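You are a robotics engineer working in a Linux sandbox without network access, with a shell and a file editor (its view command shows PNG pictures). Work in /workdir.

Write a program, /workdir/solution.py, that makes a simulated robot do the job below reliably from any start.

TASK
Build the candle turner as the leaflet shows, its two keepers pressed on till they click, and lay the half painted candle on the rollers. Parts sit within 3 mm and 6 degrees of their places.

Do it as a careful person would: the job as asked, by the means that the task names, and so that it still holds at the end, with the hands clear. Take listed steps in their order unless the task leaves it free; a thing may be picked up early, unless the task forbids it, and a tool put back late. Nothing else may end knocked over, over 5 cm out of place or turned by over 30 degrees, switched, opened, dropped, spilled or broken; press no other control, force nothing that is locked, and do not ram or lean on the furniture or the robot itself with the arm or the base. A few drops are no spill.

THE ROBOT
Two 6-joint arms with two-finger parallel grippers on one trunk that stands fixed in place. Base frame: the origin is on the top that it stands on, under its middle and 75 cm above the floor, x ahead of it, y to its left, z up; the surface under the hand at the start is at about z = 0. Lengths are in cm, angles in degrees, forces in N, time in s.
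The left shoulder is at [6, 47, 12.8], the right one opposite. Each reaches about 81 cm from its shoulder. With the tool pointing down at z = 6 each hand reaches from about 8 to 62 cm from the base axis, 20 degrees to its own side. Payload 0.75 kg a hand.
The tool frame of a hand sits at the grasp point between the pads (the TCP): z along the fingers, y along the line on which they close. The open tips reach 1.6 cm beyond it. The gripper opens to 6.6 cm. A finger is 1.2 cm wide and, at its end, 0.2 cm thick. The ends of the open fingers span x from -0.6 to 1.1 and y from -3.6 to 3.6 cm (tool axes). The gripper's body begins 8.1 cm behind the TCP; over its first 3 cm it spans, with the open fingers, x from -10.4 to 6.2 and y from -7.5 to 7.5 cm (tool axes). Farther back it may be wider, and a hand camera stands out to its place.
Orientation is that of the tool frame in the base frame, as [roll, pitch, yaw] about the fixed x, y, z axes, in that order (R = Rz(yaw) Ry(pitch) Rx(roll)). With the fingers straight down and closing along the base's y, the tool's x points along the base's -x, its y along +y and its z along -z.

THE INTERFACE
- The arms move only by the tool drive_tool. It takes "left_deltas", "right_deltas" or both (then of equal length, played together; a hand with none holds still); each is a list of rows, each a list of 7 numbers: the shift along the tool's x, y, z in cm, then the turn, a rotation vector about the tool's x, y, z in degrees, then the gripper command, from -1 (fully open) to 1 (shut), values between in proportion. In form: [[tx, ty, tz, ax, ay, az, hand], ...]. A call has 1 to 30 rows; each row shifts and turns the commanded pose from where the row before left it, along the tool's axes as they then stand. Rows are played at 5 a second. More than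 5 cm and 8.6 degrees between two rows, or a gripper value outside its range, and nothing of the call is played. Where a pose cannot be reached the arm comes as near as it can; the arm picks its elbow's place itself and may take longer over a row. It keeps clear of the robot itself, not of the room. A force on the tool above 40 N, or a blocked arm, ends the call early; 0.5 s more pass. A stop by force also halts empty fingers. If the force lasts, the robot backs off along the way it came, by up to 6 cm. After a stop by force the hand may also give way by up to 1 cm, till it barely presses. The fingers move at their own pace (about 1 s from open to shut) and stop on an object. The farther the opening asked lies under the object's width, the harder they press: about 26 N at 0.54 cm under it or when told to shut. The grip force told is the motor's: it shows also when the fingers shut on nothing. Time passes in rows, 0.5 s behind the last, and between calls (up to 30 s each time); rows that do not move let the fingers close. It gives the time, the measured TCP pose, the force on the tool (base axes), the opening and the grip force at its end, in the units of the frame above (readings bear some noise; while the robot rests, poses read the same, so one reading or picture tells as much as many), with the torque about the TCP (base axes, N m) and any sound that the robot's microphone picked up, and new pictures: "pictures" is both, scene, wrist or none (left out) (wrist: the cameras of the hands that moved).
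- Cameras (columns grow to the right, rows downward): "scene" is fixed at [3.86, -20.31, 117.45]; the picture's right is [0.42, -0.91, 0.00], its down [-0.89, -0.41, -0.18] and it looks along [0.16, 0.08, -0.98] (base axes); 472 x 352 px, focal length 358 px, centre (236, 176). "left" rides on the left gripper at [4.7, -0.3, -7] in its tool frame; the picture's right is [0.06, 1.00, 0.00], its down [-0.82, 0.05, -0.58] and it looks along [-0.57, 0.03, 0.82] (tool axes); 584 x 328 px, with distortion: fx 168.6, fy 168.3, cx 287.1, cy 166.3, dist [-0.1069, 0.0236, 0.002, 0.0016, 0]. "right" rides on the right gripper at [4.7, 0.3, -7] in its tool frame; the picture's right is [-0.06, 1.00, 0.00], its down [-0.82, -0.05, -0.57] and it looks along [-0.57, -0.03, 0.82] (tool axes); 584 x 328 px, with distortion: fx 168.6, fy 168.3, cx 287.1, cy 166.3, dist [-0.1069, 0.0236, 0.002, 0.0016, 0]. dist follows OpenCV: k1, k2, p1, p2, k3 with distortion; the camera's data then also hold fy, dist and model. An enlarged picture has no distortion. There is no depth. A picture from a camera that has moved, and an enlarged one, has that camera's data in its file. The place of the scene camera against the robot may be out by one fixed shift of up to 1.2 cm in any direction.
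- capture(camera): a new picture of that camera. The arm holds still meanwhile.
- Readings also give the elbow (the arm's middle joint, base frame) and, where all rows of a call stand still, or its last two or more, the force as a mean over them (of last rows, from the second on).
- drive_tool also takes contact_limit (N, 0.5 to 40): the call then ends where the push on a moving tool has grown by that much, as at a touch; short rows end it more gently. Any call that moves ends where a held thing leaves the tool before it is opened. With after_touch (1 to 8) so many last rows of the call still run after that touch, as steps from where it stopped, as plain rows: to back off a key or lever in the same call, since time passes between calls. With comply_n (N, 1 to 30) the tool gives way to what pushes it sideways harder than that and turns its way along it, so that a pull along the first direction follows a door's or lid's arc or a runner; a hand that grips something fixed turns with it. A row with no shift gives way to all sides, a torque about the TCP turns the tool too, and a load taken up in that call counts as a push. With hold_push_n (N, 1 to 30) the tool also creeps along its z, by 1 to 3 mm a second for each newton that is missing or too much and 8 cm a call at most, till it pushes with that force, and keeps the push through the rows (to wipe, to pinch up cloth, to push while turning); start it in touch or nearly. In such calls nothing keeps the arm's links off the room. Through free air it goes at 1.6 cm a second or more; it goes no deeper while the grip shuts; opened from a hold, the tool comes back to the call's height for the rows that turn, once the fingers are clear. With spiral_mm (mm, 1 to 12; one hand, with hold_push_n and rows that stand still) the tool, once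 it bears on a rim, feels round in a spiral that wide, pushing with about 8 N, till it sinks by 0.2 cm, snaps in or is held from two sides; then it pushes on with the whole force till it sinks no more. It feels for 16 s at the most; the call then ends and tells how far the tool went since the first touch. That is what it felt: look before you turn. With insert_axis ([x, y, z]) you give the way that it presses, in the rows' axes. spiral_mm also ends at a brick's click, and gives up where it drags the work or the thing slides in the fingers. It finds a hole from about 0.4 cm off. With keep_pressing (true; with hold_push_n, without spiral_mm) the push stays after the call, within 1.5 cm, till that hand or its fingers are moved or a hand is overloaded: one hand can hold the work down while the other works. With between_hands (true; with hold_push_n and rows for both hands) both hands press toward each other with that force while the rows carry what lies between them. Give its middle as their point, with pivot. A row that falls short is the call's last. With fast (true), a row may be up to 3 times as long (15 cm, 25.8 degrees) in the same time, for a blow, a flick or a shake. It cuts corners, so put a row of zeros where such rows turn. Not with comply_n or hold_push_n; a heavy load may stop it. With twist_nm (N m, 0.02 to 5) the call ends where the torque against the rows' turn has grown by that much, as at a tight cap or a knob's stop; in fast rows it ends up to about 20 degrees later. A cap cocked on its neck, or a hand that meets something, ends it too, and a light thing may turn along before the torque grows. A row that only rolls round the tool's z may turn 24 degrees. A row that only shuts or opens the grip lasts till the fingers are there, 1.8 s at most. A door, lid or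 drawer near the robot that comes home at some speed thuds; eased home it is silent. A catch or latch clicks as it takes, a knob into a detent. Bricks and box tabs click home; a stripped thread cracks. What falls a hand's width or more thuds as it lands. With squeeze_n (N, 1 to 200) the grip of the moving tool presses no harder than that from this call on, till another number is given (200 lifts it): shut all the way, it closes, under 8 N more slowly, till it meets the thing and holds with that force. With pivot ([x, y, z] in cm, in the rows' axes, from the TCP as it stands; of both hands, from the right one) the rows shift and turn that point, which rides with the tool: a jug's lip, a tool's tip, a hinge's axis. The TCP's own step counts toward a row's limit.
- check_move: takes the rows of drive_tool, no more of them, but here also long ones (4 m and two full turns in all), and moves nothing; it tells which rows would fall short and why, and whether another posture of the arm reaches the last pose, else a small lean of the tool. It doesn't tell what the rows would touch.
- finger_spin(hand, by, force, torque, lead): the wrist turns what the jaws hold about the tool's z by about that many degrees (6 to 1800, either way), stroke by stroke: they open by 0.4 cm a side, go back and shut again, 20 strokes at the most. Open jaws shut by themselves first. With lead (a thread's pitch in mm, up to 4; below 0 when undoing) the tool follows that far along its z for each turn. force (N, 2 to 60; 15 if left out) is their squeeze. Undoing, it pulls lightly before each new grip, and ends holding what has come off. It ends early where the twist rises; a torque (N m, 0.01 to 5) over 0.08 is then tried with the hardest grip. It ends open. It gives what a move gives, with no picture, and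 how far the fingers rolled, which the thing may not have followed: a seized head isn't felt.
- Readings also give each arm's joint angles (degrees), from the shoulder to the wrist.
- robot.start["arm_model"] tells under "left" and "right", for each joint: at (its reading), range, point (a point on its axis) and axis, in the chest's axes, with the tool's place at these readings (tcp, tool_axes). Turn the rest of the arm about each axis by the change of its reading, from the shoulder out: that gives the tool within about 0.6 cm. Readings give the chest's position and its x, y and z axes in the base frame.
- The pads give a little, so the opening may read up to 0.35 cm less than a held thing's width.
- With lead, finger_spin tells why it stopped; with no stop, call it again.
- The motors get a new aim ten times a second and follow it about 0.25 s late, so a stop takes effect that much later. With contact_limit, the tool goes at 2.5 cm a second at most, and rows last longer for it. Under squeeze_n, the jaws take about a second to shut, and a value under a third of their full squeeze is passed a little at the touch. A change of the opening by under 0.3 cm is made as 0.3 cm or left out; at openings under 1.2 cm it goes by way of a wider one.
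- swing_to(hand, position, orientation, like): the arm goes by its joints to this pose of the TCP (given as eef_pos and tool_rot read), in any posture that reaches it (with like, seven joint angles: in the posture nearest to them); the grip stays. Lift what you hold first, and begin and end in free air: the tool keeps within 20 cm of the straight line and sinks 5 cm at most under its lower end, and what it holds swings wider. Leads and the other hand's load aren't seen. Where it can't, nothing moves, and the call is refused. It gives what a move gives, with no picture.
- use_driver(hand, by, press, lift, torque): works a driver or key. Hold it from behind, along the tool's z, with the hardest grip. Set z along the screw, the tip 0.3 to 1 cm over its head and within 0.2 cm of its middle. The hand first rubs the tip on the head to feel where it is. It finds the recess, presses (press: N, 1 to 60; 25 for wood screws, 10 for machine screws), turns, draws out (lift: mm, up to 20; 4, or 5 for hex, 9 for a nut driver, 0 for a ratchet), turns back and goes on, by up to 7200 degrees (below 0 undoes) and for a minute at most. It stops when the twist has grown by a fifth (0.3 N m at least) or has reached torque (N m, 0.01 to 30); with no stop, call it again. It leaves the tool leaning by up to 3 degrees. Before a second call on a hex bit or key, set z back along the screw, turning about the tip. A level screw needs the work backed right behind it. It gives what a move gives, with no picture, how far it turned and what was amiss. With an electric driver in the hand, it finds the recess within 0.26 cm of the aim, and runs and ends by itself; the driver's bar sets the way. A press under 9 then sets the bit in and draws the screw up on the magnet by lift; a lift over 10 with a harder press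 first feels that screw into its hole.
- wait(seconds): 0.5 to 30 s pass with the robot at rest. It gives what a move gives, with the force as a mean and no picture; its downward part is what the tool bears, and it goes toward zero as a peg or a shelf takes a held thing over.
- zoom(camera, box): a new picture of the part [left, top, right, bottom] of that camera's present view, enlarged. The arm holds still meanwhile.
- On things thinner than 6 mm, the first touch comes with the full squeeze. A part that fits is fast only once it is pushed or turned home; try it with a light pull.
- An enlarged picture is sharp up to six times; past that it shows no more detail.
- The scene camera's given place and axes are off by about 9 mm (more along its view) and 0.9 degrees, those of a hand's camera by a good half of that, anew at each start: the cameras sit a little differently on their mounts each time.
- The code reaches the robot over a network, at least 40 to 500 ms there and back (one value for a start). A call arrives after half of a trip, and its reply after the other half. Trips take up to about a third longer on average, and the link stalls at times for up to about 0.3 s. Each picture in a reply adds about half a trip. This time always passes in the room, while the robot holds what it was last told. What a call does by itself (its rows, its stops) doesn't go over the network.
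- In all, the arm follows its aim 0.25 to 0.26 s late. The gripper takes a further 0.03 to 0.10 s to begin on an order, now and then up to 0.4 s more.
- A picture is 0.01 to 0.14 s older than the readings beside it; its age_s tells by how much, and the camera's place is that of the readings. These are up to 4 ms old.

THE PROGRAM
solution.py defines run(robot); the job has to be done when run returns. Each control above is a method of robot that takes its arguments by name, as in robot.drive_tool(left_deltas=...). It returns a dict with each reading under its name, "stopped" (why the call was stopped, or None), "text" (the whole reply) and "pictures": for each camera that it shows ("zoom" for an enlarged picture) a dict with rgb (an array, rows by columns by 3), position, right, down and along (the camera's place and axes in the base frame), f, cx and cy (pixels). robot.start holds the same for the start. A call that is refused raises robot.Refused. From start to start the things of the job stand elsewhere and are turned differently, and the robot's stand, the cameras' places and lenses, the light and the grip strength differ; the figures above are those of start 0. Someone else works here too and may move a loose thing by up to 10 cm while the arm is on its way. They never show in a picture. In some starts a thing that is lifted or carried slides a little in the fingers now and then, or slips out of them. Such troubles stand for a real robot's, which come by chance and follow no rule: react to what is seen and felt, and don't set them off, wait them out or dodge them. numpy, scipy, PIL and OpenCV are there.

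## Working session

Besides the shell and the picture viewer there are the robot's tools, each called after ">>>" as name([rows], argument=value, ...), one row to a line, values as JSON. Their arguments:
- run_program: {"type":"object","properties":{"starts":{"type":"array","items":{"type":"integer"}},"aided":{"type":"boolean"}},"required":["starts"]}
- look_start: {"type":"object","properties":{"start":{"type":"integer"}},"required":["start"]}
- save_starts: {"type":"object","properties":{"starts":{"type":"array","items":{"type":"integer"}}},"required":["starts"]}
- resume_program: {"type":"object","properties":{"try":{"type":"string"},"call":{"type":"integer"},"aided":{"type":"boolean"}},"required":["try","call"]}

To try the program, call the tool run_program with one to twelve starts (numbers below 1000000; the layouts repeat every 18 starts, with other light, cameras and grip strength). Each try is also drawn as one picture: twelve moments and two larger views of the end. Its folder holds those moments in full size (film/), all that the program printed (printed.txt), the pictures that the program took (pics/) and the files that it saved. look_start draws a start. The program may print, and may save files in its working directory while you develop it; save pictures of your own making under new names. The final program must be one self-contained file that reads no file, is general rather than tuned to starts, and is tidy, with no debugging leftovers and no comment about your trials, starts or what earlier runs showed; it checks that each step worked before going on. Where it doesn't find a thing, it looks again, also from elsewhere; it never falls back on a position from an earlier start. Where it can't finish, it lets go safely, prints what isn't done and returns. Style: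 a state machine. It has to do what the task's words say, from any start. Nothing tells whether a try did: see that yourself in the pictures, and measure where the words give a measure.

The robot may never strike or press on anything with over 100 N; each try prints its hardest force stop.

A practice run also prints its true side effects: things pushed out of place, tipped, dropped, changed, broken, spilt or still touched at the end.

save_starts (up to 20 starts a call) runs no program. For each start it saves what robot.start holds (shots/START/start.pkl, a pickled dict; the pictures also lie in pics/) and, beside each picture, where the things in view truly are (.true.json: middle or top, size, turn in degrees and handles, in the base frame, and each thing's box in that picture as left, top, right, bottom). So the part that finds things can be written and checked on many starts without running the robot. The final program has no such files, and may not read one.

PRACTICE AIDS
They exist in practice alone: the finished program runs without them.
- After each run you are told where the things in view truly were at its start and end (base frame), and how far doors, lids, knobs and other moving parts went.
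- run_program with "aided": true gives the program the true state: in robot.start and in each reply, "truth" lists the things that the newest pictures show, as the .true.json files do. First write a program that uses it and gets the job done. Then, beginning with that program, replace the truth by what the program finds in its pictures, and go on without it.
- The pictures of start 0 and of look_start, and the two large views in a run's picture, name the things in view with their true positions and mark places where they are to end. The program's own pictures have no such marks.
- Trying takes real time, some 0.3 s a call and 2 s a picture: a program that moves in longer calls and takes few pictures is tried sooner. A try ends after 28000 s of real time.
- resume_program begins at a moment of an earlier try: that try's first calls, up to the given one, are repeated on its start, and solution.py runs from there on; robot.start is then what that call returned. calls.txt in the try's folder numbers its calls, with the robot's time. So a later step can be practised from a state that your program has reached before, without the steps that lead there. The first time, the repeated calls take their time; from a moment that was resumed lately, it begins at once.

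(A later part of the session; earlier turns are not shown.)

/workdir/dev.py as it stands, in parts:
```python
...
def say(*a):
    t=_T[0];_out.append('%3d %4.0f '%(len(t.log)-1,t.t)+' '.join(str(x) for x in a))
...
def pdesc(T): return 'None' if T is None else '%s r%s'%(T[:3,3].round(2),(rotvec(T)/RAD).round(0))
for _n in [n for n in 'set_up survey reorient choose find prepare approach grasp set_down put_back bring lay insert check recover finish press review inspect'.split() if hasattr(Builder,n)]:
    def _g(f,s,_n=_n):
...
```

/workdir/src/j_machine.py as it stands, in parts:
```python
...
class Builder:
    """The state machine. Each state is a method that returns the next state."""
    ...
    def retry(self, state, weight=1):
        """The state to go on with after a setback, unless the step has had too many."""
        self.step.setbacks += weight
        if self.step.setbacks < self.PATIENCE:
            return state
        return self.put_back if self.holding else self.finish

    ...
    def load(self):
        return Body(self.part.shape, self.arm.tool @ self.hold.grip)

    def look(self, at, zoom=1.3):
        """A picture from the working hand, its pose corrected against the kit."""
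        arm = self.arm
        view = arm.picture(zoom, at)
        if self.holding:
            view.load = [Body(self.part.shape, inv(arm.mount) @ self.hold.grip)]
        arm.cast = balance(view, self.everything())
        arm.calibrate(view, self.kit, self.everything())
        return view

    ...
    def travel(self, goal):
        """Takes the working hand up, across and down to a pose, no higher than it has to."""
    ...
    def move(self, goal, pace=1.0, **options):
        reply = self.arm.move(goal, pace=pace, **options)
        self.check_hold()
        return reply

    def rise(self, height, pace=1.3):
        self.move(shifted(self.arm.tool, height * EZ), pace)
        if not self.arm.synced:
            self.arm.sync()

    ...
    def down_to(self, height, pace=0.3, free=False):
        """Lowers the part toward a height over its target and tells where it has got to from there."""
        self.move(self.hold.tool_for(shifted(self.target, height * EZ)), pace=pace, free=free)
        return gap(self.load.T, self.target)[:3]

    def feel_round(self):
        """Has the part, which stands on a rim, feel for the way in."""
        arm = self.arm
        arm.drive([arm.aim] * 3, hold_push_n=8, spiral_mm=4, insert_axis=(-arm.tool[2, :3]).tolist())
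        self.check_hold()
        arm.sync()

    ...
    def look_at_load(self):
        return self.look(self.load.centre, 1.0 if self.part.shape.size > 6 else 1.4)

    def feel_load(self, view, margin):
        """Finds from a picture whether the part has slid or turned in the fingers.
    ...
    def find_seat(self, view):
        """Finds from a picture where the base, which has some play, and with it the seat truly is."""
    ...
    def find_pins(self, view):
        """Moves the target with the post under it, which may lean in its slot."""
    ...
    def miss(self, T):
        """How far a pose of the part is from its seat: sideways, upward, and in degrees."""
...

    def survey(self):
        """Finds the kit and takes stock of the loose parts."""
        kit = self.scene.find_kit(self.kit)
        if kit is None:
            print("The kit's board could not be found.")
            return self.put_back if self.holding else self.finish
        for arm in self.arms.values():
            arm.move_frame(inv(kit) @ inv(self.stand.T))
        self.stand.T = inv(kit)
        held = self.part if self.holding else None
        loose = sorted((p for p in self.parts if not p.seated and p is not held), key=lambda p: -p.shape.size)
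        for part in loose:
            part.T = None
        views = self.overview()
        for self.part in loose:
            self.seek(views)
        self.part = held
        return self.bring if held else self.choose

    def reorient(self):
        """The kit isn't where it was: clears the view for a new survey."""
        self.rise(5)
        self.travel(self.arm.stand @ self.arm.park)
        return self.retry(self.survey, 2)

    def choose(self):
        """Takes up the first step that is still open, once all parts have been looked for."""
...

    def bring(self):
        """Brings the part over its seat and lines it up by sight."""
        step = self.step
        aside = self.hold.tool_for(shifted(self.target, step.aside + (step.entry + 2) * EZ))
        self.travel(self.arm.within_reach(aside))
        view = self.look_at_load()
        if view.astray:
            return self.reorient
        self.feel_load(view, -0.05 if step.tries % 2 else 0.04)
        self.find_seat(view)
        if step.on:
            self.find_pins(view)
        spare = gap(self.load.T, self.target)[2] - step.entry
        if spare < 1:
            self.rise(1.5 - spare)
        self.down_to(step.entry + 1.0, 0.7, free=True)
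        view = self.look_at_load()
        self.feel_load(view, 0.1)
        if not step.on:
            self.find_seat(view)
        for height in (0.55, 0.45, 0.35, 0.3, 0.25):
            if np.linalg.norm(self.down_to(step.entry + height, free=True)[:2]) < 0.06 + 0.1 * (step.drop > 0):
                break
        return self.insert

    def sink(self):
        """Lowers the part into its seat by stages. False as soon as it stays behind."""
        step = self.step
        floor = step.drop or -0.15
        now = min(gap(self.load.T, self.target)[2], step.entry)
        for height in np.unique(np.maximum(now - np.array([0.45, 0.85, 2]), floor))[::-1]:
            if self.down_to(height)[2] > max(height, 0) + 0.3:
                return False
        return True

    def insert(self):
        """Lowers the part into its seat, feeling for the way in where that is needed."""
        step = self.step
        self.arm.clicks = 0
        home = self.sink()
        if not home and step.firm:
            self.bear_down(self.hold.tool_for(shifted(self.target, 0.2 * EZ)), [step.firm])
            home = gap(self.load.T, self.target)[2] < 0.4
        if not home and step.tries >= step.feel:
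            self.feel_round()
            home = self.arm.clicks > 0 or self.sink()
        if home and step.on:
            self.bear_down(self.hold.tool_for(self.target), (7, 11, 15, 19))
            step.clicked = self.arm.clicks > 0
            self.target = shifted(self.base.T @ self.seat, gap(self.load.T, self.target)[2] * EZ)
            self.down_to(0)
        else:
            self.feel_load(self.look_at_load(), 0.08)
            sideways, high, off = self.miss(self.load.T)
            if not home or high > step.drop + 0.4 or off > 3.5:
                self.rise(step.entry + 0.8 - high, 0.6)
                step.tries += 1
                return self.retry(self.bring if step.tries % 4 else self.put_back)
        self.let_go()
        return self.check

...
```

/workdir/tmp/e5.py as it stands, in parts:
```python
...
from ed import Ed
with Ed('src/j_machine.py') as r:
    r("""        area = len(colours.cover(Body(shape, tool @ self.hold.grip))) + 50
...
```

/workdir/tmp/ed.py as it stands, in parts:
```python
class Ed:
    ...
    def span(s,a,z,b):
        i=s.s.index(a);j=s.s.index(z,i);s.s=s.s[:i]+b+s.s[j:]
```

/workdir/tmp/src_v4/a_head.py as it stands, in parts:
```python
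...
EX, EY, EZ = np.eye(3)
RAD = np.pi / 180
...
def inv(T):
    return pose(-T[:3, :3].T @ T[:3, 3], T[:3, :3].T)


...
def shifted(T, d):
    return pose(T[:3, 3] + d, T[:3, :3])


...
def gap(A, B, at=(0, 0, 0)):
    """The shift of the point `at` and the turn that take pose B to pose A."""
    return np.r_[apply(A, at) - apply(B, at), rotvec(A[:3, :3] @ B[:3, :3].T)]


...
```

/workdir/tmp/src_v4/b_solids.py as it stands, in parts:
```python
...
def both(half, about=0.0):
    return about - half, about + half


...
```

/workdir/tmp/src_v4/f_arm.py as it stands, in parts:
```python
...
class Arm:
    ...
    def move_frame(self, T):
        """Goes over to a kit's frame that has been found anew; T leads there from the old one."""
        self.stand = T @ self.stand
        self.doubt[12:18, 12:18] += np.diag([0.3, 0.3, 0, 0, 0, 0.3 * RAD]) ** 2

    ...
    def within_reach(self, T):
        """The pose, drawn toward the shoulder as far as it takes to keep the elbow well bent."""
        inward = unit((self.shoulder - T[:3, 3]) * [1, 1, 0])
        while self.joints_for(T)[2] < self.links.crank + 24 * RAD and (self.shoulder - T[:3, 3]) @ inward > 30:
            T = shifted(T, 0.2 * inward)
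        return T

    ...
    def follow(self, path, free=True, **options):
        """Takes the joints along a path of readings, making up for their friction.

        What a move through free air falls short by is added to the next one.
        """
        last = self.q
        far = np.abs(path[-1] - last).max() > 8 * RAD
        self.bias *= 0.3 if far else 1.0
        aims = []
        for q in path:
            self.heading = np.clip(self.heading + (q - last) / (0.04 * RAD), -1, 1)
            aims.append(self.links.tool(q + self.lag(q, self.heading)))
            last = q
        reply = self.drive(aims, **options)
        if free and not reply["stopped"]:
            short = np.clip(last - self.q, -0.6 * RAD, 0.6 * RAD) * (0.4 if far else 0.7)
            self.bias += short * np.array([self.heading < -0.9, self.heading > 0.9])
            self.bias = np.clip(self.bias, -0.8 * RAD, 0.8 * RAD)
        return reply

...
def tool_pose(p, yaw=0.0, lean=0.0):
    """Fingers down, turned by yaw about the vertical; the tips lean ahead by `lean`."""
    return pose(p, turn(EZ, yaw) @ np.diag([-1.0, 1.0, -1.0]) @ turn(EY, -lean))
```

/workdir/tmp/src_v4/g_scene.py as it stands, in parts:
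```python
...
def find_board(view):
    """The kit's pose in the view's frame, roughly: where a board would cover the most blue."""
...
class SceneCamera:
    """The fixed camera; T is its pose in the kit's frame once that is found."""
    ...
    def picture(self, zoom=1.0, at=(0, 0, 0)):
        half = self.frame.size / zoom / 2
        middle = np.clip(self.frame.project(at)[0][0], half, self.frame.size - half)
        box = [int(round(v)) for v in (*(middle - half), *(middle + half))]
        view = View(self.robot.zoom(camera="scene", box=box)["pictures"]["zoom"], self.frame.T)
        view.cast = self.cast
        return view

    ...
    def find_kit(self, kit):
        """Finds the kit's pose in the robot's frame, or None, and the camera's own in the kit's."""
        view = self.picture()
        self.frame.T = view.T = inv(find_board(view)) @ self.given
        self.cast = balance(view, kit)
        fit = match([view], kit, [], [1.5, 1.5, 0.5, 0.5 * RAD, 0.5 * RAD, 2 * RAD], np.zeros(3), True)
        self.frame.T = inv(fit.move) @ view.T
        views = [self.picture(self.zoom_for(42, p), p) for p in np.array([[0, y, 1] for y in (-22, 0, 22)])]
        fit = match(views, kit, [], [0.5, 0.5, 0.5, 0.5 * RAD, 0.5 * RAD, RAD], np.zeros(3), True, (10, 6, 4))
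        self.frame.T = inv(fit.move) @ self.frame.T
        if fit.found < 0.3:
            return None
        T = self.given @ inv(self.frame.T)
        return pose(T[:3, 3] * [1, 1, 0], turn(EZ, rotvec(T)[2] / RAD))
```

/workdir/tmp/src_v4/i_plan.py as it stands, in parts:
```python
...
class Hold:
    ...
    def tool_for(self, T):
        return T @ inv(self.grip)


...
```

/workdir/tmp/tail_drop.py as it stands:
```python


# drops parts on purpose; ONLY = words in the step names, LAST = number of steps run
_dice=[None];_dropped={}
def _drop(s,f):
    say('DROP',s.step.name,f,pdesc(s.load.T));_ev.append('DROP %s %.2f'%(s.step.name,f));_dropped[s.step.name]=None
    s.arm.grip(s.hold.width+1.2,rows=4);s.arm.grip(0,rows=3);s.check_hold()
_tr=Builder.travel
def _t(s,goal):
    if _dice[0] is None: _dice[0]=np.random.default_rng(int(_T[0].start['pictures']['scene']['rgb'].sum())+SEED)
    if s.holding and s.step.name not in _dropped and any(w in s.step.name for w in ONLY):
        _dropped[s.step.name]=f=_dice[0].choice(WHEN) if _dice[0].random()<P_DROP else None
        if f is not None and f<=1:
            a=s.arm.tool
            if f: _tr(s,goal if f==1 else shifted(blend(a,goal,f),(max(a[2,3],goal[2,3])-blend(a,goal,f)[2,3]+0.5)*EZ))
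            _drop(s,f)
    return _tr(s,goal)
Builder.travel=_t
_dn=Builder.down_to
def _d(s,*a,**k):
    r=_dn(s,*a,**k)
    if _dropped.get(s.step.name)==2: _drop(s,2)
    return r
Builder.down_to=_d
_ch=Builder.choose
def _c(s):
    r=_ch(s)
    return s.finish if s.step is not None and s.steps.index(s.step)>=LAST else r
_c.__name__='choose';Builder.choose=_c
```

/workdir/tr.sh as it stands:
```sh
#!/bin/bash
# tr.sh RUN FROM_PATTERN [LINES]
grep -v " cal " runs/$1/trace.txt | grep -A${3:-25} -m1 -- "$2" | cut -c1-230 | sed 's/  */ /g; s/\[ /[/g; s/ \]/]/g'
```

```bash
cd /workdir && cat > tmp/e1.py <<'EOF'
import sys;sys.path.insert(0,'tmp')
from ed import Ed
with Ed('src/g_scene.py') as r:
    r('''        view = self.picture()
        self.frame.T = view.T''','''        self.frame.T = self.given
        view = self.picture()
        self.frame.T = view.T''')
with Ed('src/f_arm.py') as r:
    r('''        if free and not reply["stopped"]:
''','''        if free and not reply["stopped"] and np.abs(last - self.q).max() < 2 * RAD:
''')
with Ed('src/j_machine.py') as r:
    r('''    def look(self, at, zoom=1.3):''','''    def adopt(self, kit):
        """Goes over to the kit's frame, given in the robot's."""
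        for arm in self.arms.values():
            arm.move_frame(inv(kit) @ inv(self.stand.T))
        self.stand.T = inv(kit)

    def look(self, at, zoom=1.3):''')
    r.span("    def survey(self):","        held = self.part if",'''    def survey(self):
        """Finds the kit with the scene camera."""
        kit = self.scene.find_kit(self.kit)
        if kit is None:
            return self.scout
        self.adopt(kit)
        return self.take_stock

    def scout(self):
        """Looks for the kit with a hand's camera, from several places."""
        arm = self.arm = self.arm or self.arms["right"]
        for y in (-14, -4, -26):
            arm.move(arm.stand @ tool_pose((32, y, 34), 0, 10))
            view = arm.picture()
            view.T = inv(arm.stand) @ view.T
            self.adopt(find_board(view))
            if self.look(np.zeros(3), 1.0).sure:
                self.scene.frame.T = arm.stand @ self.scene.given
                self.travel(arm.stand @ arm.park)
                return self.take_stock
        print("The kit's board could not be found.")
        return self.put_back if self.holding else self.finish

    def take_stock(self):
        """Looks where the loose parts lie."""
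''')
    r.span("    def bring(self):","    def sink(self):",'''    def bring(self):
        """Brings the part close to its seat and makes sure of both."""
        step = self.step
        aside = self.hold.tool_for(shifted(self.target, step.aside + (step.entry + 2) * EZ))
        self.travel(self.arm.within_reach(aside))
        view = self.look_at_load()
        if view.astray:
            return self.reorient
        clear = 1.0 if self.feel_load(view, -0.05 if step.tries % 2 else 0.04) > 0.5 else 4.0
        self.find_seat(view)
        if step.on:
            self.find_pins(view)
        spare = gap(self.load.T, self.target)[2] - step.entry
        if spare < clear:
            self.rise(clear + 0.5 - spare)
        off = np.linalg.norm(self.down_to(step.entry + clear, 0.7, free=True)[:2])
        return self.line_up if off < 0.8 else self.back_off

    def line_up(self):
        """Lines the part up by sight, just over its seat."""
        step = self.step
        view = self.look_at_load()
        self.feel_load(view, 0.1)
        if not step.on:
            self.find_seat(view)
        for height in (0.55, 0.45, 0.35, 0.3, 0.25):
            off = np.linalg.norm(self.down_to(step.entry + height, free=True)[:2])
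            if off > 0.8:
                return self.back_off
            if off < 0.06 + 0.1 * (step.drop > 0):
                break
        return self.insert

    def back_off(self):
        """Lifts a part that has met something in its way, for another try."""
        step = self.step
        self.rise(max(step.entry + 0.8 - gap(self.load.T, self.target)[2], 1.2), 0.6)
        step.tries += 1
        return self.retry(self.bring if step.tries % 4 else self.put_back)

''')
    r('''            sideways, high, off = self.miss(self.load.T)
            if not home or high > step.drop + 0.4 or off > 3.5:
                self.rise(step.entry + 0.8 - high, 0.6)
                step.tries += 1
                return self.retry(self.bring if step.tries % 4 else self.put_back)
''','''            _, high, off = self.miss(self.load.T)
            if not home or high > step.drop + 0.4 or off > 3.5:
                return self.back_off
''')
    # sink is a move, not a state
    i=r.s.index("    def sink(self):");j=r.s.index("    def insert(self):");sink=r.s[i:j];r.s=r.s[:i]+r.s[j:]
    r("    def feel_round(self):",sink+"    def feel_round(self):")
with Ed('dev.py') as r:
    r("'set_up survey reorient","'set_up survey scout take_stock line_up back_off reorient")
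EOF
python3 tmp/e1.py; cat > tmp/tail_scout.py <<'EOF'


_fk=SceneCamera.find_kit
def _nf(s,kit):
    T=_fk(s,kit);say('  kit by scene',pdesc(T));return None
SceneCamera.find_kit=_nf
_ad=Builder.adopt
def _a(s,kit):
    say('  adopt',pdesc(kit));return _ad(s,kit)
Builder.adopt=_a
EOF
cat tmp/cfg.py; ./build.sh dev tmp/tail_scout.py tmp/tail_drop.py tmp/cfg.py
```

```text
SEED=0;P_DROP=1;ONLY=['keeper'];LAST=6;WHEN=[0.3,0.5,0.7,0.85,1,1]
```

>>> run_program(starts=[123,128,129,130,131,132,133,134], aided=true)

```text
start 123: the program ran to its end; ended at 427 s after 245 calls; force stops 0; side effects: none; picture: runs/028_start123/film.png
truly, at the start (base frame, cm): end post middle [43.0, 6.0, 4.4], turned -90.0 degrees; end post middle [43.0, -29.0, 4.4], turned -90.0 degrees; plain roller middle [34.0, 12.5, 3.0], turned -180.0 degrees; drive roller middle [28.0, 12.1, 3.0], turned 180.0 degrees; hand rest middle [19.9, -11.9, 2.2], turned -132.0 degrees; half painted candle middle [34.0, -36.1, 2.8], turned 0.0 degrees; lacquer pot middle [10.7, -19.5, 1.8], turned 88.0 degrees; axle keeper middle [42.4, 18.4, 1.7], turned 41.0 degrees; axle keeper middle [51.0, -35.0, 1.7], turned 130.0 degrees; turner base middle [38.0, -11.5, 2.6], turned -90.0 degrees; turner kit board middle [38.5, -11.5, 1.5], turned -90.0 degrees; turner leaflet middle [67.0, -11.5, 13.3], turned -90.0 degrees
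truly, at the end (base frame, cm): end post middle [39.5, -20.0, 5.0], turned -90.0 degrees; end post middle [39.5, -3.0, 5.0], turned -90.0 degrees; plain roller middle [40.6, -11.5, 6.6], turned 180.0 degrees; drive roller middle [38.4, -12.3, 6.6], turned 180.0 degrees; hand rest middle [19.9, -11.9, 2.2], turned -132.0 degrees; half painted candle middle [34.0, -36.1, 2.8], turned 0.0 degrees; lacquer pot middle [10.7, -19.5, 1.8], turned 88.0 degrees; axle keeper middle [39.5, -3.0, 8.5], turned -90.0 degrees; axle keeper middle [39.5, -20.0, 8.5], turned 90.0 degrees; tea towel middle [42.1, 50.0, 0.3], its own corners [[53.6, 66.7, 0.1], [53.1, 66.5, 0.3], [53.2, 65.9, 0.4], [53.2, 65.4, 0.6]], 26% lying open
Not done: hand rest
Not done: lacquer pot
Not done: candle
retries ['right post:find', 'left post:find', 'drive roller:find', 'plain roller:find', 'right keeper:find', 'DROP right keeper 0.50', 'right keeper:find', 'left keeper:find', 'DROP left keeper 0.70']

start 128: the program ran to its end; ended at 343 s after 181 calls; force stops 0; side effects: none; picture: runs/028_start128/film.png
truly, at the start (base frame, cm): end post middle [43.0, 6.0, 4.4], turned -90.0 degrees; end post middle [43.0, -29.0, 4.4], turned -90.0 degrees; plain roller middle [34.1, 12.5, 3.0], turned 180.0 degrees; drive roller middle [28.0, 12.1, 3.0], turned 2.0 degrees; hand rest middle [11.3, -2.5, 1.5], turned 123.0 degrees; half painted candle middle [33.9, -36.1, 2.8], turned 0.0 degrees; lacquer pot middle [26.0, -2.9, 2.7], turned -64.0 degrees; axle keeper middle [45.9, 19.6, 1.7], turned 121.0 degrees; axle keeper middle [41.4, -41.4, 1.7], turned 93.0 degrees; turner base middle [38.0, -11.5, 2.6], turned -90.0 degrees; turner kit board middle [38.5, -11.5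, 1.5], turned -90.0 degrees; turner leaflet middle [67.0, -11.5, 13.3], turned -90.0 degrees
truly, at the end (base frame, cm): end post middle [39.5, -3.0, 5.0], turned 90.0 degrees; end post middle [39.5, -20.0, 5.0], turned -90.0 degrees; plain roller middle [34.1, 12.5, 3.0], turned 180.0 degrees; drive roller middle [27.9, 12.1, 3.0], turned 0.0 degrees; hand rest middle [11.3, -2.5, 1.5], turned 123.0 degrees; half painted candle middle [33.9, -36.1, 2.8], turned 0.0 degrees; lacquer pot middle [26.0, -2.9, 2.7], turned -64.0 degrees; axle keeper middle [45.9, 19.6, 1.7], turned 121.0 degrees; axle keeper middle [41.4, -41.4, 1.7], turned 93.0 degrees; tea towel middle [42.2, 50.0, 0.3], its own corners [[53.6, 66.7, 0.1], [53.1, 66.5, 0.3], [53.2, 65.8, 0.4], [53.2, 65.4, 0.6]], 26% lying open
Not done: drive roller
Not done: plain roller
Not done: right keeper
Not done: left keeper
Not done: hand rest
Not done: lacquer pot
Not done: candle
retries ['right post:find', 'right post:find', 'left post:find', 'drive roller:find', 'drive roller:find', 'drive roller:find', 'drive roller:find', 'drive roller:find', 'drive roller:find', 'drive roller:find', 'drive roller:find', 'drive roller:find', 'drive roller:find']

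start 129: the program ran to its end; ended at 869 s after 461 calls; force stops 0; side effects: none; picture: runs/028_start129/film.png
truly, at the start (base frame, cm): end post middle [43.0, 6.0, 4.4], turned -90.0 degrees; end post middle [43.0, -29.0, 4.4], turned -90.0 degrees; plain roller middle [34.1, 12.5, 3.0], turned 180.0 degrees; drive roller middle [27.9, 12.1, 3.0], turned 0.0 degrees; hand rest middle [19.6, -12.2, 2.2], turned 49.0 degrees; half painted candle middle [33.9, -36.1, 2.8], turned 0.0 degrees; lacquer pot middle [15.8, -29.0, 1.8], turned 124.0 degrees; axle keeper middle [39.5, 14.9, 1.7], turned 95.0 degrees; axle keeper middle [48.3, -40.9, 1.7], turned 49.0 degrees; turner base middle [38.0, -11.5, 2.6], turned -90.0 degrees; turner kit board middle [38.5, -11.5, 1.5], turned -90.0 degrees; turner leaflet middle [67.0, -11.5, 13.3], turned -90.0 degrees
truly, at the end (base frame, cm): end post middle [39.5, -2.9, 5.0], turned 90.0 degrees; end post middle [39.6, -19.9, 5.0], turned -90.0 degrees; plain roller middle [40.7, -11.5, 6.6], turned -180.0 degrees; drive roller middle [38.4, -12.5, 6.6], turned 0.0 degrees; hand rest middle [19.6, -12.2, 2.2], turned 49.0 degrees; half painted candle middle [33.9, -36.1, 2.8], turned 0.0 degrees; lacquer pot middle [15.8, -29.0, 1.8], turned 124.0 degrees; axle keeper middle [39.6, -19.9, 8.5], turned 90.0 degrees; axle keeper middle [41.1, -17.8, 3.5], turned 124.0 degrees; tea towel middle [42.2, 50.0, 0.3], its own corners [[53.6, 66.7, 0.1], [53.1, 66.5, 0.3], [53.2, 65.8, 0.4], [53.2, 65.4, 0.6]], 26% lying open
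Not done: left keeper
Not done: hand rest
Not done: lacquer pot
Not done: candle
retries ['right post:find', 'right post:prepare', 'right post:bring', 'right post:find', 'right post:bring', 'right post:bring', 'right post:put_back', 'left post:find', 'drive roller:find', 'drive roller:bring', 'drive roller:bring', 'drive roller:bring', 'plain roller:find', 'right keeper:find', 'DROP right keeper 1.00', 'right keeper:find', 'left keeper:find', 'left keeper:prepare', 'left keeper:find', 'left keeper:prepare', 'left keeper:find', 'left keeper:choose', 'left keeper:find', 'left keeper:find', 'left keeper:find', 'left keeper:find', 'left keeper:find', 'left keeper:prepare']

start 130: the program ran to its end; ended at 701 s after 385 calls; force stops 0; side effects: none; picture: runs/028_start130/film.png
truly, at the start (base frame, cm): end post middle [43.0, 1.0, 4.4], turned -90.0 degrees; end post middle [43.0, -34.0, 4.4], turned -90.0 degrees; plain roller middle [34.0, 7.5, 3.0], turned -180.0 degrees; drive roller middle [28.0, 7.1, 3.0], turned 2.0 degrees; hand rest middle [24.0, -19.7, 2.4], turned -135.0 degrees; half painted candle middle [34.0, -41.1, 2.8], turned 0.0 degrees; lacquer pot middle [23.3, -4.3, 2.7], turned -70.0 degrees; axle keeper middle [41.2, 10.7, 1.7], turned 139.0 degrees; axle keeper middle [52.5, -40.6, 1.7], turned 160.0 degrees; turner base middle [38.0, -16.5, 2.6], turned -90.0 degrees; turner kit board middle [38.5, -16.5, 1.5], turned -90.0 degrees; turner leaflet middle [67.0, -16.5, 13.3], turned -90.0 degrees; lantern kit board middle [57.5, -16.5, 66.2], turned -90.0 degrees
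truly, at the end (base frame, cm): end post middle [39.5, -24.9, 5.0], turned 90.0 degrees; end post middle [39.6, -7.9, 5.0], turned -90.0 degrees; plain roller middle [40.6, -16.5, 6.6], turned 180.0 degrees; drive roller middle [38.4, -17.3, 6.6], turned 0.0 degrees; hand rest middle [24.0, -19.7, 2.4], turned -135.0 degrees; half painted candle middle [34.0, -41.1, 2.8], turned 0.0 degrees; lacquer pot middle [23.3, -4.3, 2.7], turned -70.0 degrees; axle keeper middle [39.6, -7.9, 8.5], turned -90.0 degrees; axle keeper middle [39.5, -25.0, 8.5], turned 90.0 degrees; tea towel middle [42.2, 45.0, 0.3], its own corners [[53.6, 61.7, 0.1], [53.1, 61.5, 0.3], [53.2, 60.9, 0.4], [53.2, 60.4, 0.6]], 26% lying open
Not done: hand rest
Not done: lacquer pot
Not done: candle
retries ['right post:find', 'right post:bring', 'left post:find', 'left post:find', 'left post:find', 'left post:find', 'left post:find', 'left post:find', 'left post:find', 'left post:find', 'left post:find', 'left post:find', 'left post:find', 'drive roller:find', 'plain roller:find', 'right keeper:find', 'DROP right keeper 0.50', 'right keeper:find', 'left keeper:find', 'DROP left keeper 0.30', 'left keeper:find']

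start 131: the program ran to its end; ended at 488 s after 301 calls; force stops 0; side effects: none; picture: runs/028_start131/film.png
truly, at the start (base frame, cm): end post middle [43.0, 6.0, 4.4], turned -90.0 degrees; end post middle [43.0, -29.0, 4.4], turned -90.0 degrees; plain roller middle [34.0, 12.5, 3.0], turned -180.0 degrees; drive roller middle [28.0, 12.1, 3.0], turned 2.0 degrees; hand rest middle [14.9, -0.1, 1.5], turned 99.0 degrees; half painted candle middle [34.0, -36.1, 2.8], turned 0.0 degrees; lacquer pot middle [17.9, -13.7, 1.8], turned -153.0 degrees; axle keeper middle [50.1, 15.3, 1.7], turned -12.0 degrees; axle keeper middle [39.1, -35.1, 1.7], turned -34.0 degrees; turner base middle [38.0, -11.5, 2.6], turned -90.0 degrees; turner kit board middle [38.5, -11.5, 1.5], turned -90.0 degrees; turner leaflet middle [66.9, -11.3, 13.3], turned -90.0 degrees
truly, at the end (base frame, cm): end post middle [39.5, -3.0, 5.0], turned 90.0 degrees; end post middle [39.4, -20.0, 5.0], turned -90.0 degrees; plain roller middle [40.6, -11.4, 6.6], turned 180.0 degrees; drive roller middle [38.4, -12.5, 6.6], turned 0.0 degrees; hand rest middle [14.9, -0.1, 1.5], turned 99.0 degrees; half painted candle middle [35.6, -36.1, 3.6], turned -157.0 degrees; lacquer pot middle [17.9, -13.7, 1.8], turned -153.0 degrees; axle keeper middle [39.5, -3.0, 8.5], turned 90.0 degrees; axle keeper middle [39.4, -20.0, 8.5], turned -89.0 degrees; tea towel middle [42.1, 50.0, 0.3], its own corners [[53.6, 66.7, 0.1], [53.1, 66.5, 0.3], [53.2, 65.9, 0.4], [53.2, 65.4, 0.6]], 26% lying open
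Not done: hand rest
Not done: lacquer pot
Not done: candle
retries ['right post:bring', 'left post:find', 'drive roller:find', 'plain roller:find', 'right keeper:find', 'DROP right keeper 1.00', 'right keeper:find', 'left keeper:find', 'DROP left keeper 0.30', 'left keeper:find', 'left keeper:bring', 'left keeper:bring', 'left keeper:bring']

start 132: the program ran to its end; ended at 485 s after 265 calls; force stops 0; side effects: none; picture: runs/028_start132/film.png
truly, at the start (base frame, cm): end post middle [38.0, 1.0, 4.4], turned -90.0 degrees; end post middle [38.0, -34.0, 4.4], turned -90.0 degrees; plain roller middle [29.1, 7.5, 3.0], turned 180.0 degrees; drive roller middle [22.9, 7.1, 3.0], turned 0.0 degrees; hand rest middle [11.4, -12.8, 2.0], turned -137.0 degrees; half painted candle middle [28.9, -41.1, 2.8], turned 0.0 degrees; lacquer pot middle [12.9, -34.7, 1.5], turned 104.0 degrees; axle keeper middle [32.7, 14.1, 1.7], turned -178.0 degrees; axle keeper middle [40.2, -44.1, 1.7], turned 125.0 degrees; turner base middle [33.0, -16.5, 2.6], turned -90.0 degrees; turner kit board middle [33.5, -16.5, 1.5], turned -90.0 degrees; turner leaflet middle [62.0, -16.5, 13.3], turned -90.0 degrees
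truly, at the end (base frame, cm): end post middle [34.5, -8.0, 5.0], turned -90.0 degrees; end post middle [34.4, -25.0, 5.0], turned -90.0 degrees; plain roller middle [35.6, -16.5, 6.6], turned 180.0 degrees; drive roller middle [33.3, -17.4, 6.6], turned 0.0 degrees; hand rest middle [11.3, -12.8, 2.0], turned -137.0 degrees; half painted candle middle [28.9, -41.1, 2.8], turned 0.0 degrees; lacquer pot middle [12.9, -34.7, 1.5], turned 104.0 degrees; axle keeper middle [34.5, -8.0, 8.5], turned -90.0 degrees; axle keeper middle [34.4, -25.0, 8.5], turned -90.0 degrees; tea towel middle [37.2, 45.0, 0.3], its own corners [[48.6, 61.7, 0.1], [48.1, 61.5, 0.3], [48.2, 60.8, 0.4], [48.2, 60.4, 0.6]], 26% lying open; turner base middle [33.0, -16.5, 2.6], turned -90.0 degrees; turner kit board middle [33.5, -16.5, 1.5], turned -90.0 degrees
Not done: hand rest
Not done: lacquer pot
Not done: candle
retries ['left post:find', 'drive roller:find', 'plain roller:find', 'DROP right keeper 1.00', 'right keeper:find', 'left keeper:find', 'DROP left keeper 1.00', 'left keeper:find', 'left keeper:find']

start 133: the program ran to its end; ended at 451 s after 249 calls; force stops 0; side effects: none; picture: runs/028_start133/film.png
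truly, at the start (base frame, cm): end post middle [43.0, 6.0, 4.4], turned -90.0 degrees; end post middle [43.0, -29.0, 4.4], turned -90.0 degrees; plain roller middle [34.1, 12.5, 3.0], turned 180.0 degrees; drive roller middle [28.0, 12.1, 3.0], turned 2.0 degrees; hand rest middle [13.9, -12.9, 1.5], turned 107.0 degrees; half painted candle middle [33.9, -36.1, 2.8], turned 0.0 degrees; lacquer pot middle [22.4, -31.1, 2.7], turned -66.0 degrees; axle keeper middle [49.3, 20.3, 1.7], turned -123.0 degrees; axle keeper middle [51.2, -34.8, 1.7], turned -63.0 degrees; turner base middle [38.0, -11.5, 2.6], turned -90.0 degrees; turner kit board middle [38.5, -11.5, 1.5], turned -90.0 degrees; turner leaflet middle [67.0, -11.5, 13.3], turned -90.0 degrees
truly, at the end (base frame, cm): end post middle [39.5, -3.1, 5.0], turned 90.0 degrees; end post middle [39.4, -20.0, 5.0], turned -90.0 degrees; plain roller middle [40.5, -11.7, 6.6], turned 0.0 degrees; drive roller middle [38.3, -12.6, 6.6], turned 0.0 degrees; hand rest middle [13.9, -12.9, 1.5], turned 107.0 degrees; half painted candle middle [33.9, -36.1, 2.8], turned 0.0 degrees; lacquer pot middle [22.4, -31.1, 2.7], turned -66.0 degrees; axle keeper middle [39.5, -3.2, 8.5], turned -90.0 degrees; axle keeper middle [39.4, -20.0, 8.5], turned 90.0 degrees; tea towel middle [42.2, 50.0, 0.3], its own corners [[53.6, 66.7, 0.1], [53.1, 66.5, 0.3], [53.2, 65.8, 0.4], [53.2, 65.4, 0.6]], 26% lying open
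Not done: hand rest
Not done: lacquer pot
Not done: candle
retries ['DROP right keeper 0.50', 'right keeper:find', 'right keeper:find', 'right keeper:prepare', 'DROP left keeper 1.00', 'left keeper:find', 'left keeper:bring']

start 134: the program ran to its end; ended at 473 s after 264 calls; force stops 0; side effects: none; picture: runs/028_start134/film.png
truly, at the start (base frame, cm): end post middle [43.0, 6.0, 4.4], turned -90.0 degrees; end post middle [43.0, -29.0, 4.4], turned -90.0 degrees; plain roller middle [34.0, 12.5, 3.0], turned -180.0 degrees; drive roller middle [28.0, 12.1, 3.0], turned 2.0 degrees; hand rest middle [17.1, 0.0, 2.0], turned -147.0 degrees; half painted candle middle [34.0, -36.1, 2.8], turned 0.0 degrees; lacquer pot middle [17.1, -22.8, 1.8], turned 11.0 degrees; axle keeper middle [52.3, 11.2, 1.7], turned 90.0 degrees; axle keeper middle [42.5, -39.2, 1.7], turned 14.0 degrees; turner base middle [38.0, -11.5, 2.6], turned -90.0 degrees; turner kit board middle [38.5, -11.5, 1.5], turned -90.0 degrees; turner leaflet middle [67.1, -11.0, 13.3], turned -90.0 degrees
truly, at the end (base frame, cm): end post middle [39.5, -2.9, 5.0], turned 90.0 degrees; end post middle [39.5, -19.9, 5.0], turned -90.0 degrees; plain roller middle [40.6, -11.3, 6.6], turned -180.0 degrees; drive roller middle [38.4, -12.4, 6.6], turned 0.0 degrees; hand rest middle [17.1, 0.0, 2.0], turned -147.0 degrees; half painted candle middle [34.0, -36.1, 2.8], turned 0.0 degrees; lacquer pot middle [17.1, -22.8, 1.8], turned 11.0 degrees; axle keeper middle [39.5, -2.9, 8.5], turned -90.0 degrees; axle keeper middle [39.5, -19.9, 8.5], turned -90.0 degrees; tea towel middle [42.1, 50.0, 0.3], its own corners [[53.6, 66.7, 0.1], [53.1, 66.5,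 0.3], [53.2, 65.9, 0.4], [53.2, 65.4, 0.6]], 26% lying open
Not done: hand rest
Not done: lacquer pot
Not done: candle
retries ['right post:find', 'right post:bring', 'left post:find', 'drive roller:find', 'plain roller:find', 'DROP right keeper 0.50', 'right keeper:find', 'left keeper:find', 'DROP left keeper 0.70', 'left keeper:find']
```

```bash
cd /workdir && for s in 123 128 129 130 131 132 133 134; do grep -E "kit by|adopt| cal " runs/028_start$s/trace.txt | head -4 | cut -c1-120| sed 's/  */ /g; s/\[ /[/g; s/ \]/]/g'; done; ./tr.sh 028_start128 "prepare drive" 42
```

```text
 8 10 kit by scene [36.58 -10.53 -0.] r[0. 0. -0.]
 10 15 adopt [35.5 -13.5 0.] r[0. 0. 0.]
 11 15 cal 0.61 406 [-2.74 -1.34 -0.31] [0.9 -2.6 1.5] 
 21 38 cal 0.73 369 [-0.04 -0.12 0.02] [0.1 0.1 -0.3] 
 8 10 kit by scene [35.78 -11.47 -0.] r[0. 0. 0.]
 10 15 adopt [37.5 -13.48 0.] r[0. 0. -2.]
 11 15 cal 0.64 386 [-2.34 -1.1 0.71] [-0.1 -0.9 -0.3] 
 19 19 cal 0.68 282 [-0.94 -0.4 0.44] [0.3 -0.4 -0.2] 
 8 10 kit by scene [37.22 -10.88 0.] r[0. 0. -0.]
 10 16 adopt [40. -17. 0.] r[0. 0. 0.]
 11 16 cal 0.59 397 [0.7 -5.52 0.4] [3.6 1.1 1.2] 
 21 41 cal 0.70 402 [0.39 0.01 0.09] [0.1 0.2 -0.1] 
 8 10 kit by scene [40.59 -16.15 0.] r[0. 0. 1.]
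 10 16 adopt [37. -17.53 0.] r[0. 0. 4.]
 11 16 cal 0.64 407 [-1.83 -1.5 -0.44] [0.9 -2.1 0.7] 
 21 42 cal 0.73 413 [0.88 0.04 0.06] [-0.1 0.1 0.3] 
 8 10 kit by scene [36.75 -10.52 0.] r[0. 0. 1.]
 10 15 adopt [36.5 -14.03 0.] r[0. 0. 4.]
 11 15 cal 0.61 391 [-2.96 -2.36 -0.15] [1.5 -2.5 2.3] 
 19 20 cal 0.66 302 [2.34 -0.89 0.25] [-0.2 0.4 -0.2] 
 8 9 kit by scene [31.66 -16.42 0.] r[0. 0. 1.]
 10 15 adopt [31. -16.5 0.] r[0. 0. 0.]
 11 15 cal 0.71 397 [-3.08 -0.53 0.69] [-0.4 -2.1 0.4] 
 21 38 cal 0.80 363 [-0.1 0.19 0.01] [-0.2 -0.2 0.2] 
 8 9 kit by scene [37.91 -11.74 0.] r[0. 0. -1.]
 10 15 adopt [37.5 -11.5 0.] r[0. 0. 0.]
 11 15 cal 0.58 394 [-1.18 -1.02 1.1] [-0.2 0.3 0.4] 
 21 34 cal 0.83 357 [0.02 0.06 -0.04] [-0.1 0. 0.2] 
 8 10 kit by scene [38.27 -11.17 0.] r[0. 0. 0.]
 10 16 adopt [36.5 -14. 0.] r[0. 0. 0.]
 11 16 cal 0.62 403 [-2.3 -1.93 -0.09] [1.6 -1.9 0.7] 
 21 39 cal 0.81 370 [-0.04 0.04 0.06] [0. -0. 0.] 
138 236 == prepare drive roller 
138 236 plan right [-14.41 25.55 1.99] r[-1. -0. 2.] tilt 23 w1.8 open 3.6 seat
138 236 == approach drive roller 
139 241 move r [-14.3 25. 10.5] [0.07 0.12 0.27] [0.5 -0.3 -0.1] w6.60 [-3. -11. -0.]
140 241 refine 0.14 [-0.04 -0.44 -0.] [-0.6 -0. 1.2] [-14.46 25.1 1.98] r[-2. -0. 4.] ERR [-4.31 0.6 -1.] z[-0.6 -0.8] tilt 90
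141 243 grip w6.60 0.1
141 243 == find drive roller 
142 243 search drive roller 1.35 [-10.1 24.43 3.] r[-0. -0. 0.] ERR [0. -0.07 -0.] z[0.1 -0.1] tilt 90
142 243 == choose drive roller 
142 243 == prepare drive roller 
142 243 == find drive roller 
143 243 search drive roller 1.34 [-10.09 24.44 3.] r[-0. -0. 0.] ERR [0.01 -0.06 -0.] z[0.1 -0.1] tilt 90
143 243 == choose drive roller 
143 243 == prepare drive roller 
143 243 == find drive roller 
144 243 search drive roller 1.48 [-10.12 23.94 3.06] r[-1. -0. 0.] ERR [-0.02 -0.56 0.07] z[0.3 0.1] tilt 90
144 243 == choose drive roller 
144 243 == prepare drive roller 
144 243 == find drive roller 
145 243 search drive roller 1.16 [-10.28 22.4 3.55] r[2. 0. 1.] ERR [-0.16 -2.1 0.52] z[0.2 0.3] tilt 90
145 243 == choose drive roller 
145 243 == prepare drive roller 
145 243 == find drive roller 
146 243 search drive roller 0.77 [-10.1 21.56 3.06] r[4. 0. 2.] ERR [0.02 -2.94 0.] z[-0.6 -0.1] tilt 90
146 243 == choose drive roller 
146 243 == prepare drive roller 
146 243 == find drive roller 
147 243 search drive roller 0.84 [-10.1 19.91 2.96] r[-4. 0. -2.] ERR [-0.02 -4.58 0.02] z[0.1 0.6] tilt 90
147 243 == choose drive roller 
147 243 == prepare drive roller 
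147 243 == find drive roller 
148 243 search drive roller 0.40 [-9.98 26.22 2.66] r[0. 12. 176.] ERR [0.17 3.51 -0.47] z[-1.8 0.1] tilt 90
149 282 move r [-12.2 -40.1 24.8] [-0.08 -0.03 -0.06] [0.2 -0.1 -0.2] w6.60 [6. -0. 2.]
155 282 search drive roller 1.62 [-14.46 25.54 1.99] r[-1. -0. 2.] ERR [-4.32 1.04 -0.99] z[-0.7 -0.9] tilt 90
155 282 == choose drive roller 
155 282 == prepare drive roller 
155 282 plan right [-14.46 25.54 1.99] r[-1. -0. 2.] tilt 23 w1.8 open 3.6 seat
155 282 == approach drive roller 
156 294 move r [-14.6 25. 10.4] [-0.19 0.17 0.26] [0.5 -0.2 0.1] w6.60 [-7. -18. -3.]
157 294 refine 0.15 [-0.13 -0.57 -0.] [-0.7 -0. 0.7] [-14.6 24.96 1.97] r[-2. -0. 3.] ERR [-4.45 0.47 -1.] z[-0.7 -0.8] tilt 90
158 296 grip w6.60 0.0
158 296 == find drive roller 
159 296 search drive roller 0.00 None 
```

```bash
cd /workdir && ./tr.sh 028_start130 "prepare left post" 36
```

```text
 68 130 == prepare left post 
 68 130 plan right [-13.77 31.05 0.91] r[-0. -0. 87.] tilt 23 w1.4 open 3.2 seat
 68 130 == approach left post 
 69 135 move r [-13.8 31.1 12.5] [-0. 0.25 0.05] [0.3 -0.2 0.] w6.59 [2. 1. 2.]
 70 135 refine 0.14 [-0.38 -0.02 -0.] [0. 0.5 -8.8] [-14.17 31.03 0.9] r[-0. 0. 78.] ERR [-15.67 39.54 -0.65] z[-0.6 -0.6] tilt 0
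 71 137 grip w6.59 0.2
 71 137 == find left post 
 72 137 search end post 0.00 None 
 73 145 move r [-12.7 -36.1 24.9] [0.1 0.08 -0.06] [-0.1 -0.3 -0.2] w6.59 [6. -0. 3.]
 79 145 search end post 1.19 [-13.76 31.15 0.91] r[-0. -0. 87.] ERR [-15.29 39.66 -0.64] z[-0.6 -0.6] tilt 0
 79 145 == choose left post 
 79 145 == prepare left post 
 79 145 plan right [-13.76 31.15 0.91] r[-0. -0. 87.] tilt 30 w1.4 open 3.2 seat
 79 145 == approach left post 
 80 156 move r [-13.7 30.9 12.5] [0.11 0.06 0.07] [0.5 -0.5 0.] w6.59 [-2. -6. 1.]
 81 156 refine 0.21 [-0.03 -0.1 -0.01] [0.1 0.5 -7.6] [-13.82 31.06 0.9] r[-0. 0. 80.] ERR [-15.32 39.56 -0.65] z[-0.6 -0.6] tilt 0
 82 158 grip w6.59 0.2
 82 158 == find left post 
 83 158 search end post 0.00 None 
 84 166 move r [-12.7 -36.2 25.] [0.05 -0.04 0.05] [0. 0. -0.2] w6.59 [6. -1. 2.]
 90 166 search end post 1.13 [-13.93 27.56 0.91] r[-1. -0. 87.] ERR [-15.47 36.06 -0.64] z[-0.6 -0.6] tilt 0
 90 166 == choose left post 
 90 166 == prepare left post 
 90 166 plan right [-13.93 27.56 0.91] r[-1. -0. 87.] tilt 15 w1.4 open 3.2 seat
 90 166 == approach left post 
 91 177 move r [-13.9 27.7 12.6] [0.1 0.08 0.09] [0.3 -0.2 0.3] w6.59 [-6. -18. -4.]
 92 177 refine 0.20 [-0.62 -0.22 -0.] [-0. 0.6 4.3] [-14.59 27.33 0.9] r[-0. 0. 92.] ERR [-16.09 35.84 -0.65] z[-0.6 -0.6] tilt 0
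 93 179 grip w6.59 0.1
 93 179 == find left post 
 94 179 search end post 0.00 None 
 95 187 move r [-12.6 -36.1 25.] [0.22 0.14 0.03] [0. -0.2 0.1] w6.59 [6. -2. 4.]
101 187 search end post 1.08 [-14.06 26.1 0.9] r[-0. -0. 87.] ERR [-15.59 34.6 -0.65] z[-0.6 -0.6] tilt 0
101 187 == choose left post 
101 187 == prepare left post 
101 187 plan right [-14.06 26.1 0.9] r[-0. -0. 87.] tilt 15 w1.4 open 3.2 seat
101 187 == approach left post 
102 198 move r [-14. 26.1 12.3] [0.06 -0.03 -0.11] [0.3 -0. 0.2] w6.59 [-4. -15. -2.]
```

```bash
cd /workdir && grep -n -E "DROP|== choose|search|plan|heard" runs/028_start129/trace.txt | sed -n '/DROP/,$p' | cut -c1-170 | sed 's/  */ /g; s/\[ /[/g; s/ \]/]/g' | head -30; sed -n '/== approach right post/,/put_back/p' runs/028_start129/trace.txt | grep -E "cal|mount|refine|load" | cut -c1-170 | sed 's/  */ /g; s/\[ /[/g; s/ \]/]/g' | head -30
```

```text
530:311 541 DROP right keeper 1.0 [-13.01 14.02 3.51] r[-0. -0. 30.]
538:316 549 search axle keeper 1.88 [-12.96 14.07 0.9] r[0. -0. 30.] ERR [-0.06 -0.03 -0.] z[-0. 0.] tilt 0
539:316 549 == choose right keeper 
541:316 549 plan right [-12.96 14.07 0.9] r[0. -0. 30.] tilt 0 w1.6 open 3.4 seat
570:334 588 ! heard: snap
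580:339 594 == choose right keeper 
582:339 594 plan left [0.36 28.38 0.98] r[0. -1. 5.] tilt 0 w1.6 open 3.4 [-13. 14. 0.9] r[0. 0. -60.]
591:344 605 search axle keeper 0.00 None 
593:351 610 search axle keeper 0.82 [16.91 -13.93 0.88] r[-9. -12. 89.] ERR [13.62 -7.65 -1.85] z[-2.1 -1.6] tilt 90
594:351 610 == choose left keeper 
596:351 610 plan right [16.91 -13.93 0.88] r[-9. -12. 89.] tilt 16 w1.6 open 2.8 seat
602:353 618 plan right [17.58 -14.35 1.1] r[1. -1. 82.] tilt 15 w1.6 open 3.4 seat
618:363 634 search axle keeper 0.00 None 
620:370 639 search axle keeper 0.58 [17.06 -16.45 0.92] r[-15. -14. 88.] ERR [13.71 -10.14 -1.83] z[-2.1 -1.6] tilt 90
621:370 639 == choose left keeper 
623:370 639 plan right [17.06 -16.45 0.92] r[-15. -14. 88.] tilt 19 w1.6 open 2.8 [11. -34. 0.9] r[0. 0. 0.]
629:372 648 plan right [17.55 -16.35 1.06] r[1. -0. 83.] tilt 15 w1.6 open 3.4 seat
645:382 662 search axle keeper 0.00 None 
647:389 668 search axle keeper 0.22 [0.36 -7.44 7.46] r[1. -20. 4.] ERR [-1.51 0.93 -0.29] z[-1.2 0.6] tilt 0
650:391 674 search axle keeper 0.00 None 
653:393 678 search axle keeper 0.00 None 
656:395 681 search axle keeper 0.00 None 
660:398 690 search axle keeper 0.00 None 
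663:400 692 search axle keeper 0.00 None 
664:400 692 == choose left keeper 
667:401 692 search axle keeper 0.00 None 
669:408 698 search axle keeper 0.32 [0.7 11.29 5.59] r[-33. -85. -30.] ERR [-3.01 18.11 2.09] z[-0. 4.2] tilt 90
670:408 698 == choose left keeper 
672:408 698 plan left [0.7 11.29 5.59] r[-33. -85. -30.] tilt 38 w1.6 open 3.4 [-13. 14. 0.9] r[0. 0. 60.]
680:413 726 search axle keeper 0.00 None 
 20 41 mount True [0.4 0.66 0.7 0.9 0.9 0.9 0.9 0.9 0.57] [0.54 0.94 -0.57] [0.2 -0.1 -0.1]
 21 41 cal 0.70 402 [0.39 0.01 0.09] [0.1 0.2 -0.1] 
 23 46 cal 0.74 491 [0.03 -0.02 -0.07] [0.3 0.2 0.] 
 25 49 cal 0.74 383 [0.03 -0.02 -0.02] [-0.1 0.1 -0.] 
 27 53 cal 0.95 171 [0.05 -0.02 -0.06] [-0. 0. 0.] 
 27 53 refine 0.50 [0.43 0.41 -1.21] [5.3 -2.9 0.2] [9.12 -28.22 -0.23] r[-2. 0. 139.] ERR [4.01 -10.67 -1.18] z[-1.2 -1.1] tilt 0
 29 54 cal 0.94 141 [0. 0.01 -0.01] [-0. -0. 0.] 
 38 66 cal 0.97 171 [0.01 -0.01 -0.04] [-0. -0. -0.] 
 38 66 refine 0.54 [0.39 0.4 -1.21] [3.8 -0.7 -0.5] [8.93 -28.32 -0.22] r[0. 3. 138.] ERR [3.98 -10.68 -1.18] z[-1.2 -1.1] tilt 0
 40 69 cal 1.00 114 [0.01 0.01 0.] [-0. -0.1 -0.] 
 40 69 refine 0.39 [0.37 -0.3 -1.32] [1.3 0.4 0.5] [9.28 -28.54 -1.54] r[1. 2. 139.] ERR [4.35 -10.98 -2.49] z[-2.5 -2.4] tilt 0
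 42 71 cal 1.00 154 [0. -0. 0.01] [-0. -0. 0.] 
 42 71 refine 0.53 [0.09 -0.17 -0.23] [-0.5 0.7 0.1] [9.32 -28.74 -1.77] r[2. 3. 139.] ERR [4.43 -11.16 -2.73] z[-2.7 -2.7] tilt 0
 44 73 cal 1.00 104 [-0.01 -0.01 0.01] [-0. -0. -0.] 
 44 73 refine 0.48 [0.05 0.03 -0.53] [3.3 2.8 -0.4] [9.2 -28.51 -2.3] r[7. -0. 139.] ERR [4.48 -11.13 -3.26] z[-3.5 -3.] tilt 0
 50 84 cal 0.62 270 [-0.01 -0.01 -0.03] [0.1 -0. -0.] 
 50 84 load 0.31 [0. 0. 0.] [0. 0. 0.] vs target [-0.08 -5.55 3.25] [0. -0. -0.] ERR [-3.58 3.45 3.79] z[3.8 3.8] tilt 0
 53 90 cal 0.65 308 [-0.02 0. -0.02] [0. -0.1 0.] 
 53 90 load 0.37 [-0.02 0.04 0.24] [0.2 3.1 -0.1] vs target [-0.04 0.03 4.88] [-0.1 3.3 0.] ERR [-3.35 9.04 5.41] z[5.3 5.6] tilt 0
 61 103 cal 0.67 212 [0.03 -0. -0.01] [0. 0. -0.1] 
 61 103 load 0.41 [-0.25 0. 0.2] [-0.3 -9.2 -0.4] vs target [0.8 -0.06 -0.38] [-0.1 -8.9 0.4] ERR [-3.23 8.94 0.12] z[-0.2 0.5] tilt 0
 65 110 cal 0.66 254 [-0.01 0.01 0.02] [0. -0. -0.] 
 65 110 load 0.33 [0. 0. 0.] [0. 0. 0.] vs target [0.05 -5.52 3.21] [0.2 -0.1 0.1] ERR [-3.47 3.47 3.76] z[3.8 3.8] tilt 0
 68 116 cal 0.68 341 [-0.01 -0.01 0.01] [-0. -0. -0.] 
 68 116 load 0.38 [0. -0.01 0.] [0. -0. -0.] vs target [-0.02 -0.07 5.14] [-0.3 0. 0.1] ERR [-3.53 8.94 5.69] z[5.7 5.7] tilt 0
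 76 130 cal 0.70 208 [0.01 -0.01 -0.01] [0. 0. -0.] 
 76 130 load 0.33 [0. 0. 0.] [0. 0. 0.] vs target [0.07 0.07 -0.11] [0.2 -0.4 -0.2] ERR [-3.46 9.05 0.43] z[0.5 0.5] tilt 0
 80 136 cal 0.73 382 [-0.02 0.01 0.02] [0. 0. -0.] 
 82 139 cal 0.77 348 [0.03 -0.01 0.02] [-0. 0. -0.] 
 84 142 cal 0.66 426 [0. 0.01 -0.01] [0. 0. 0.] 
```

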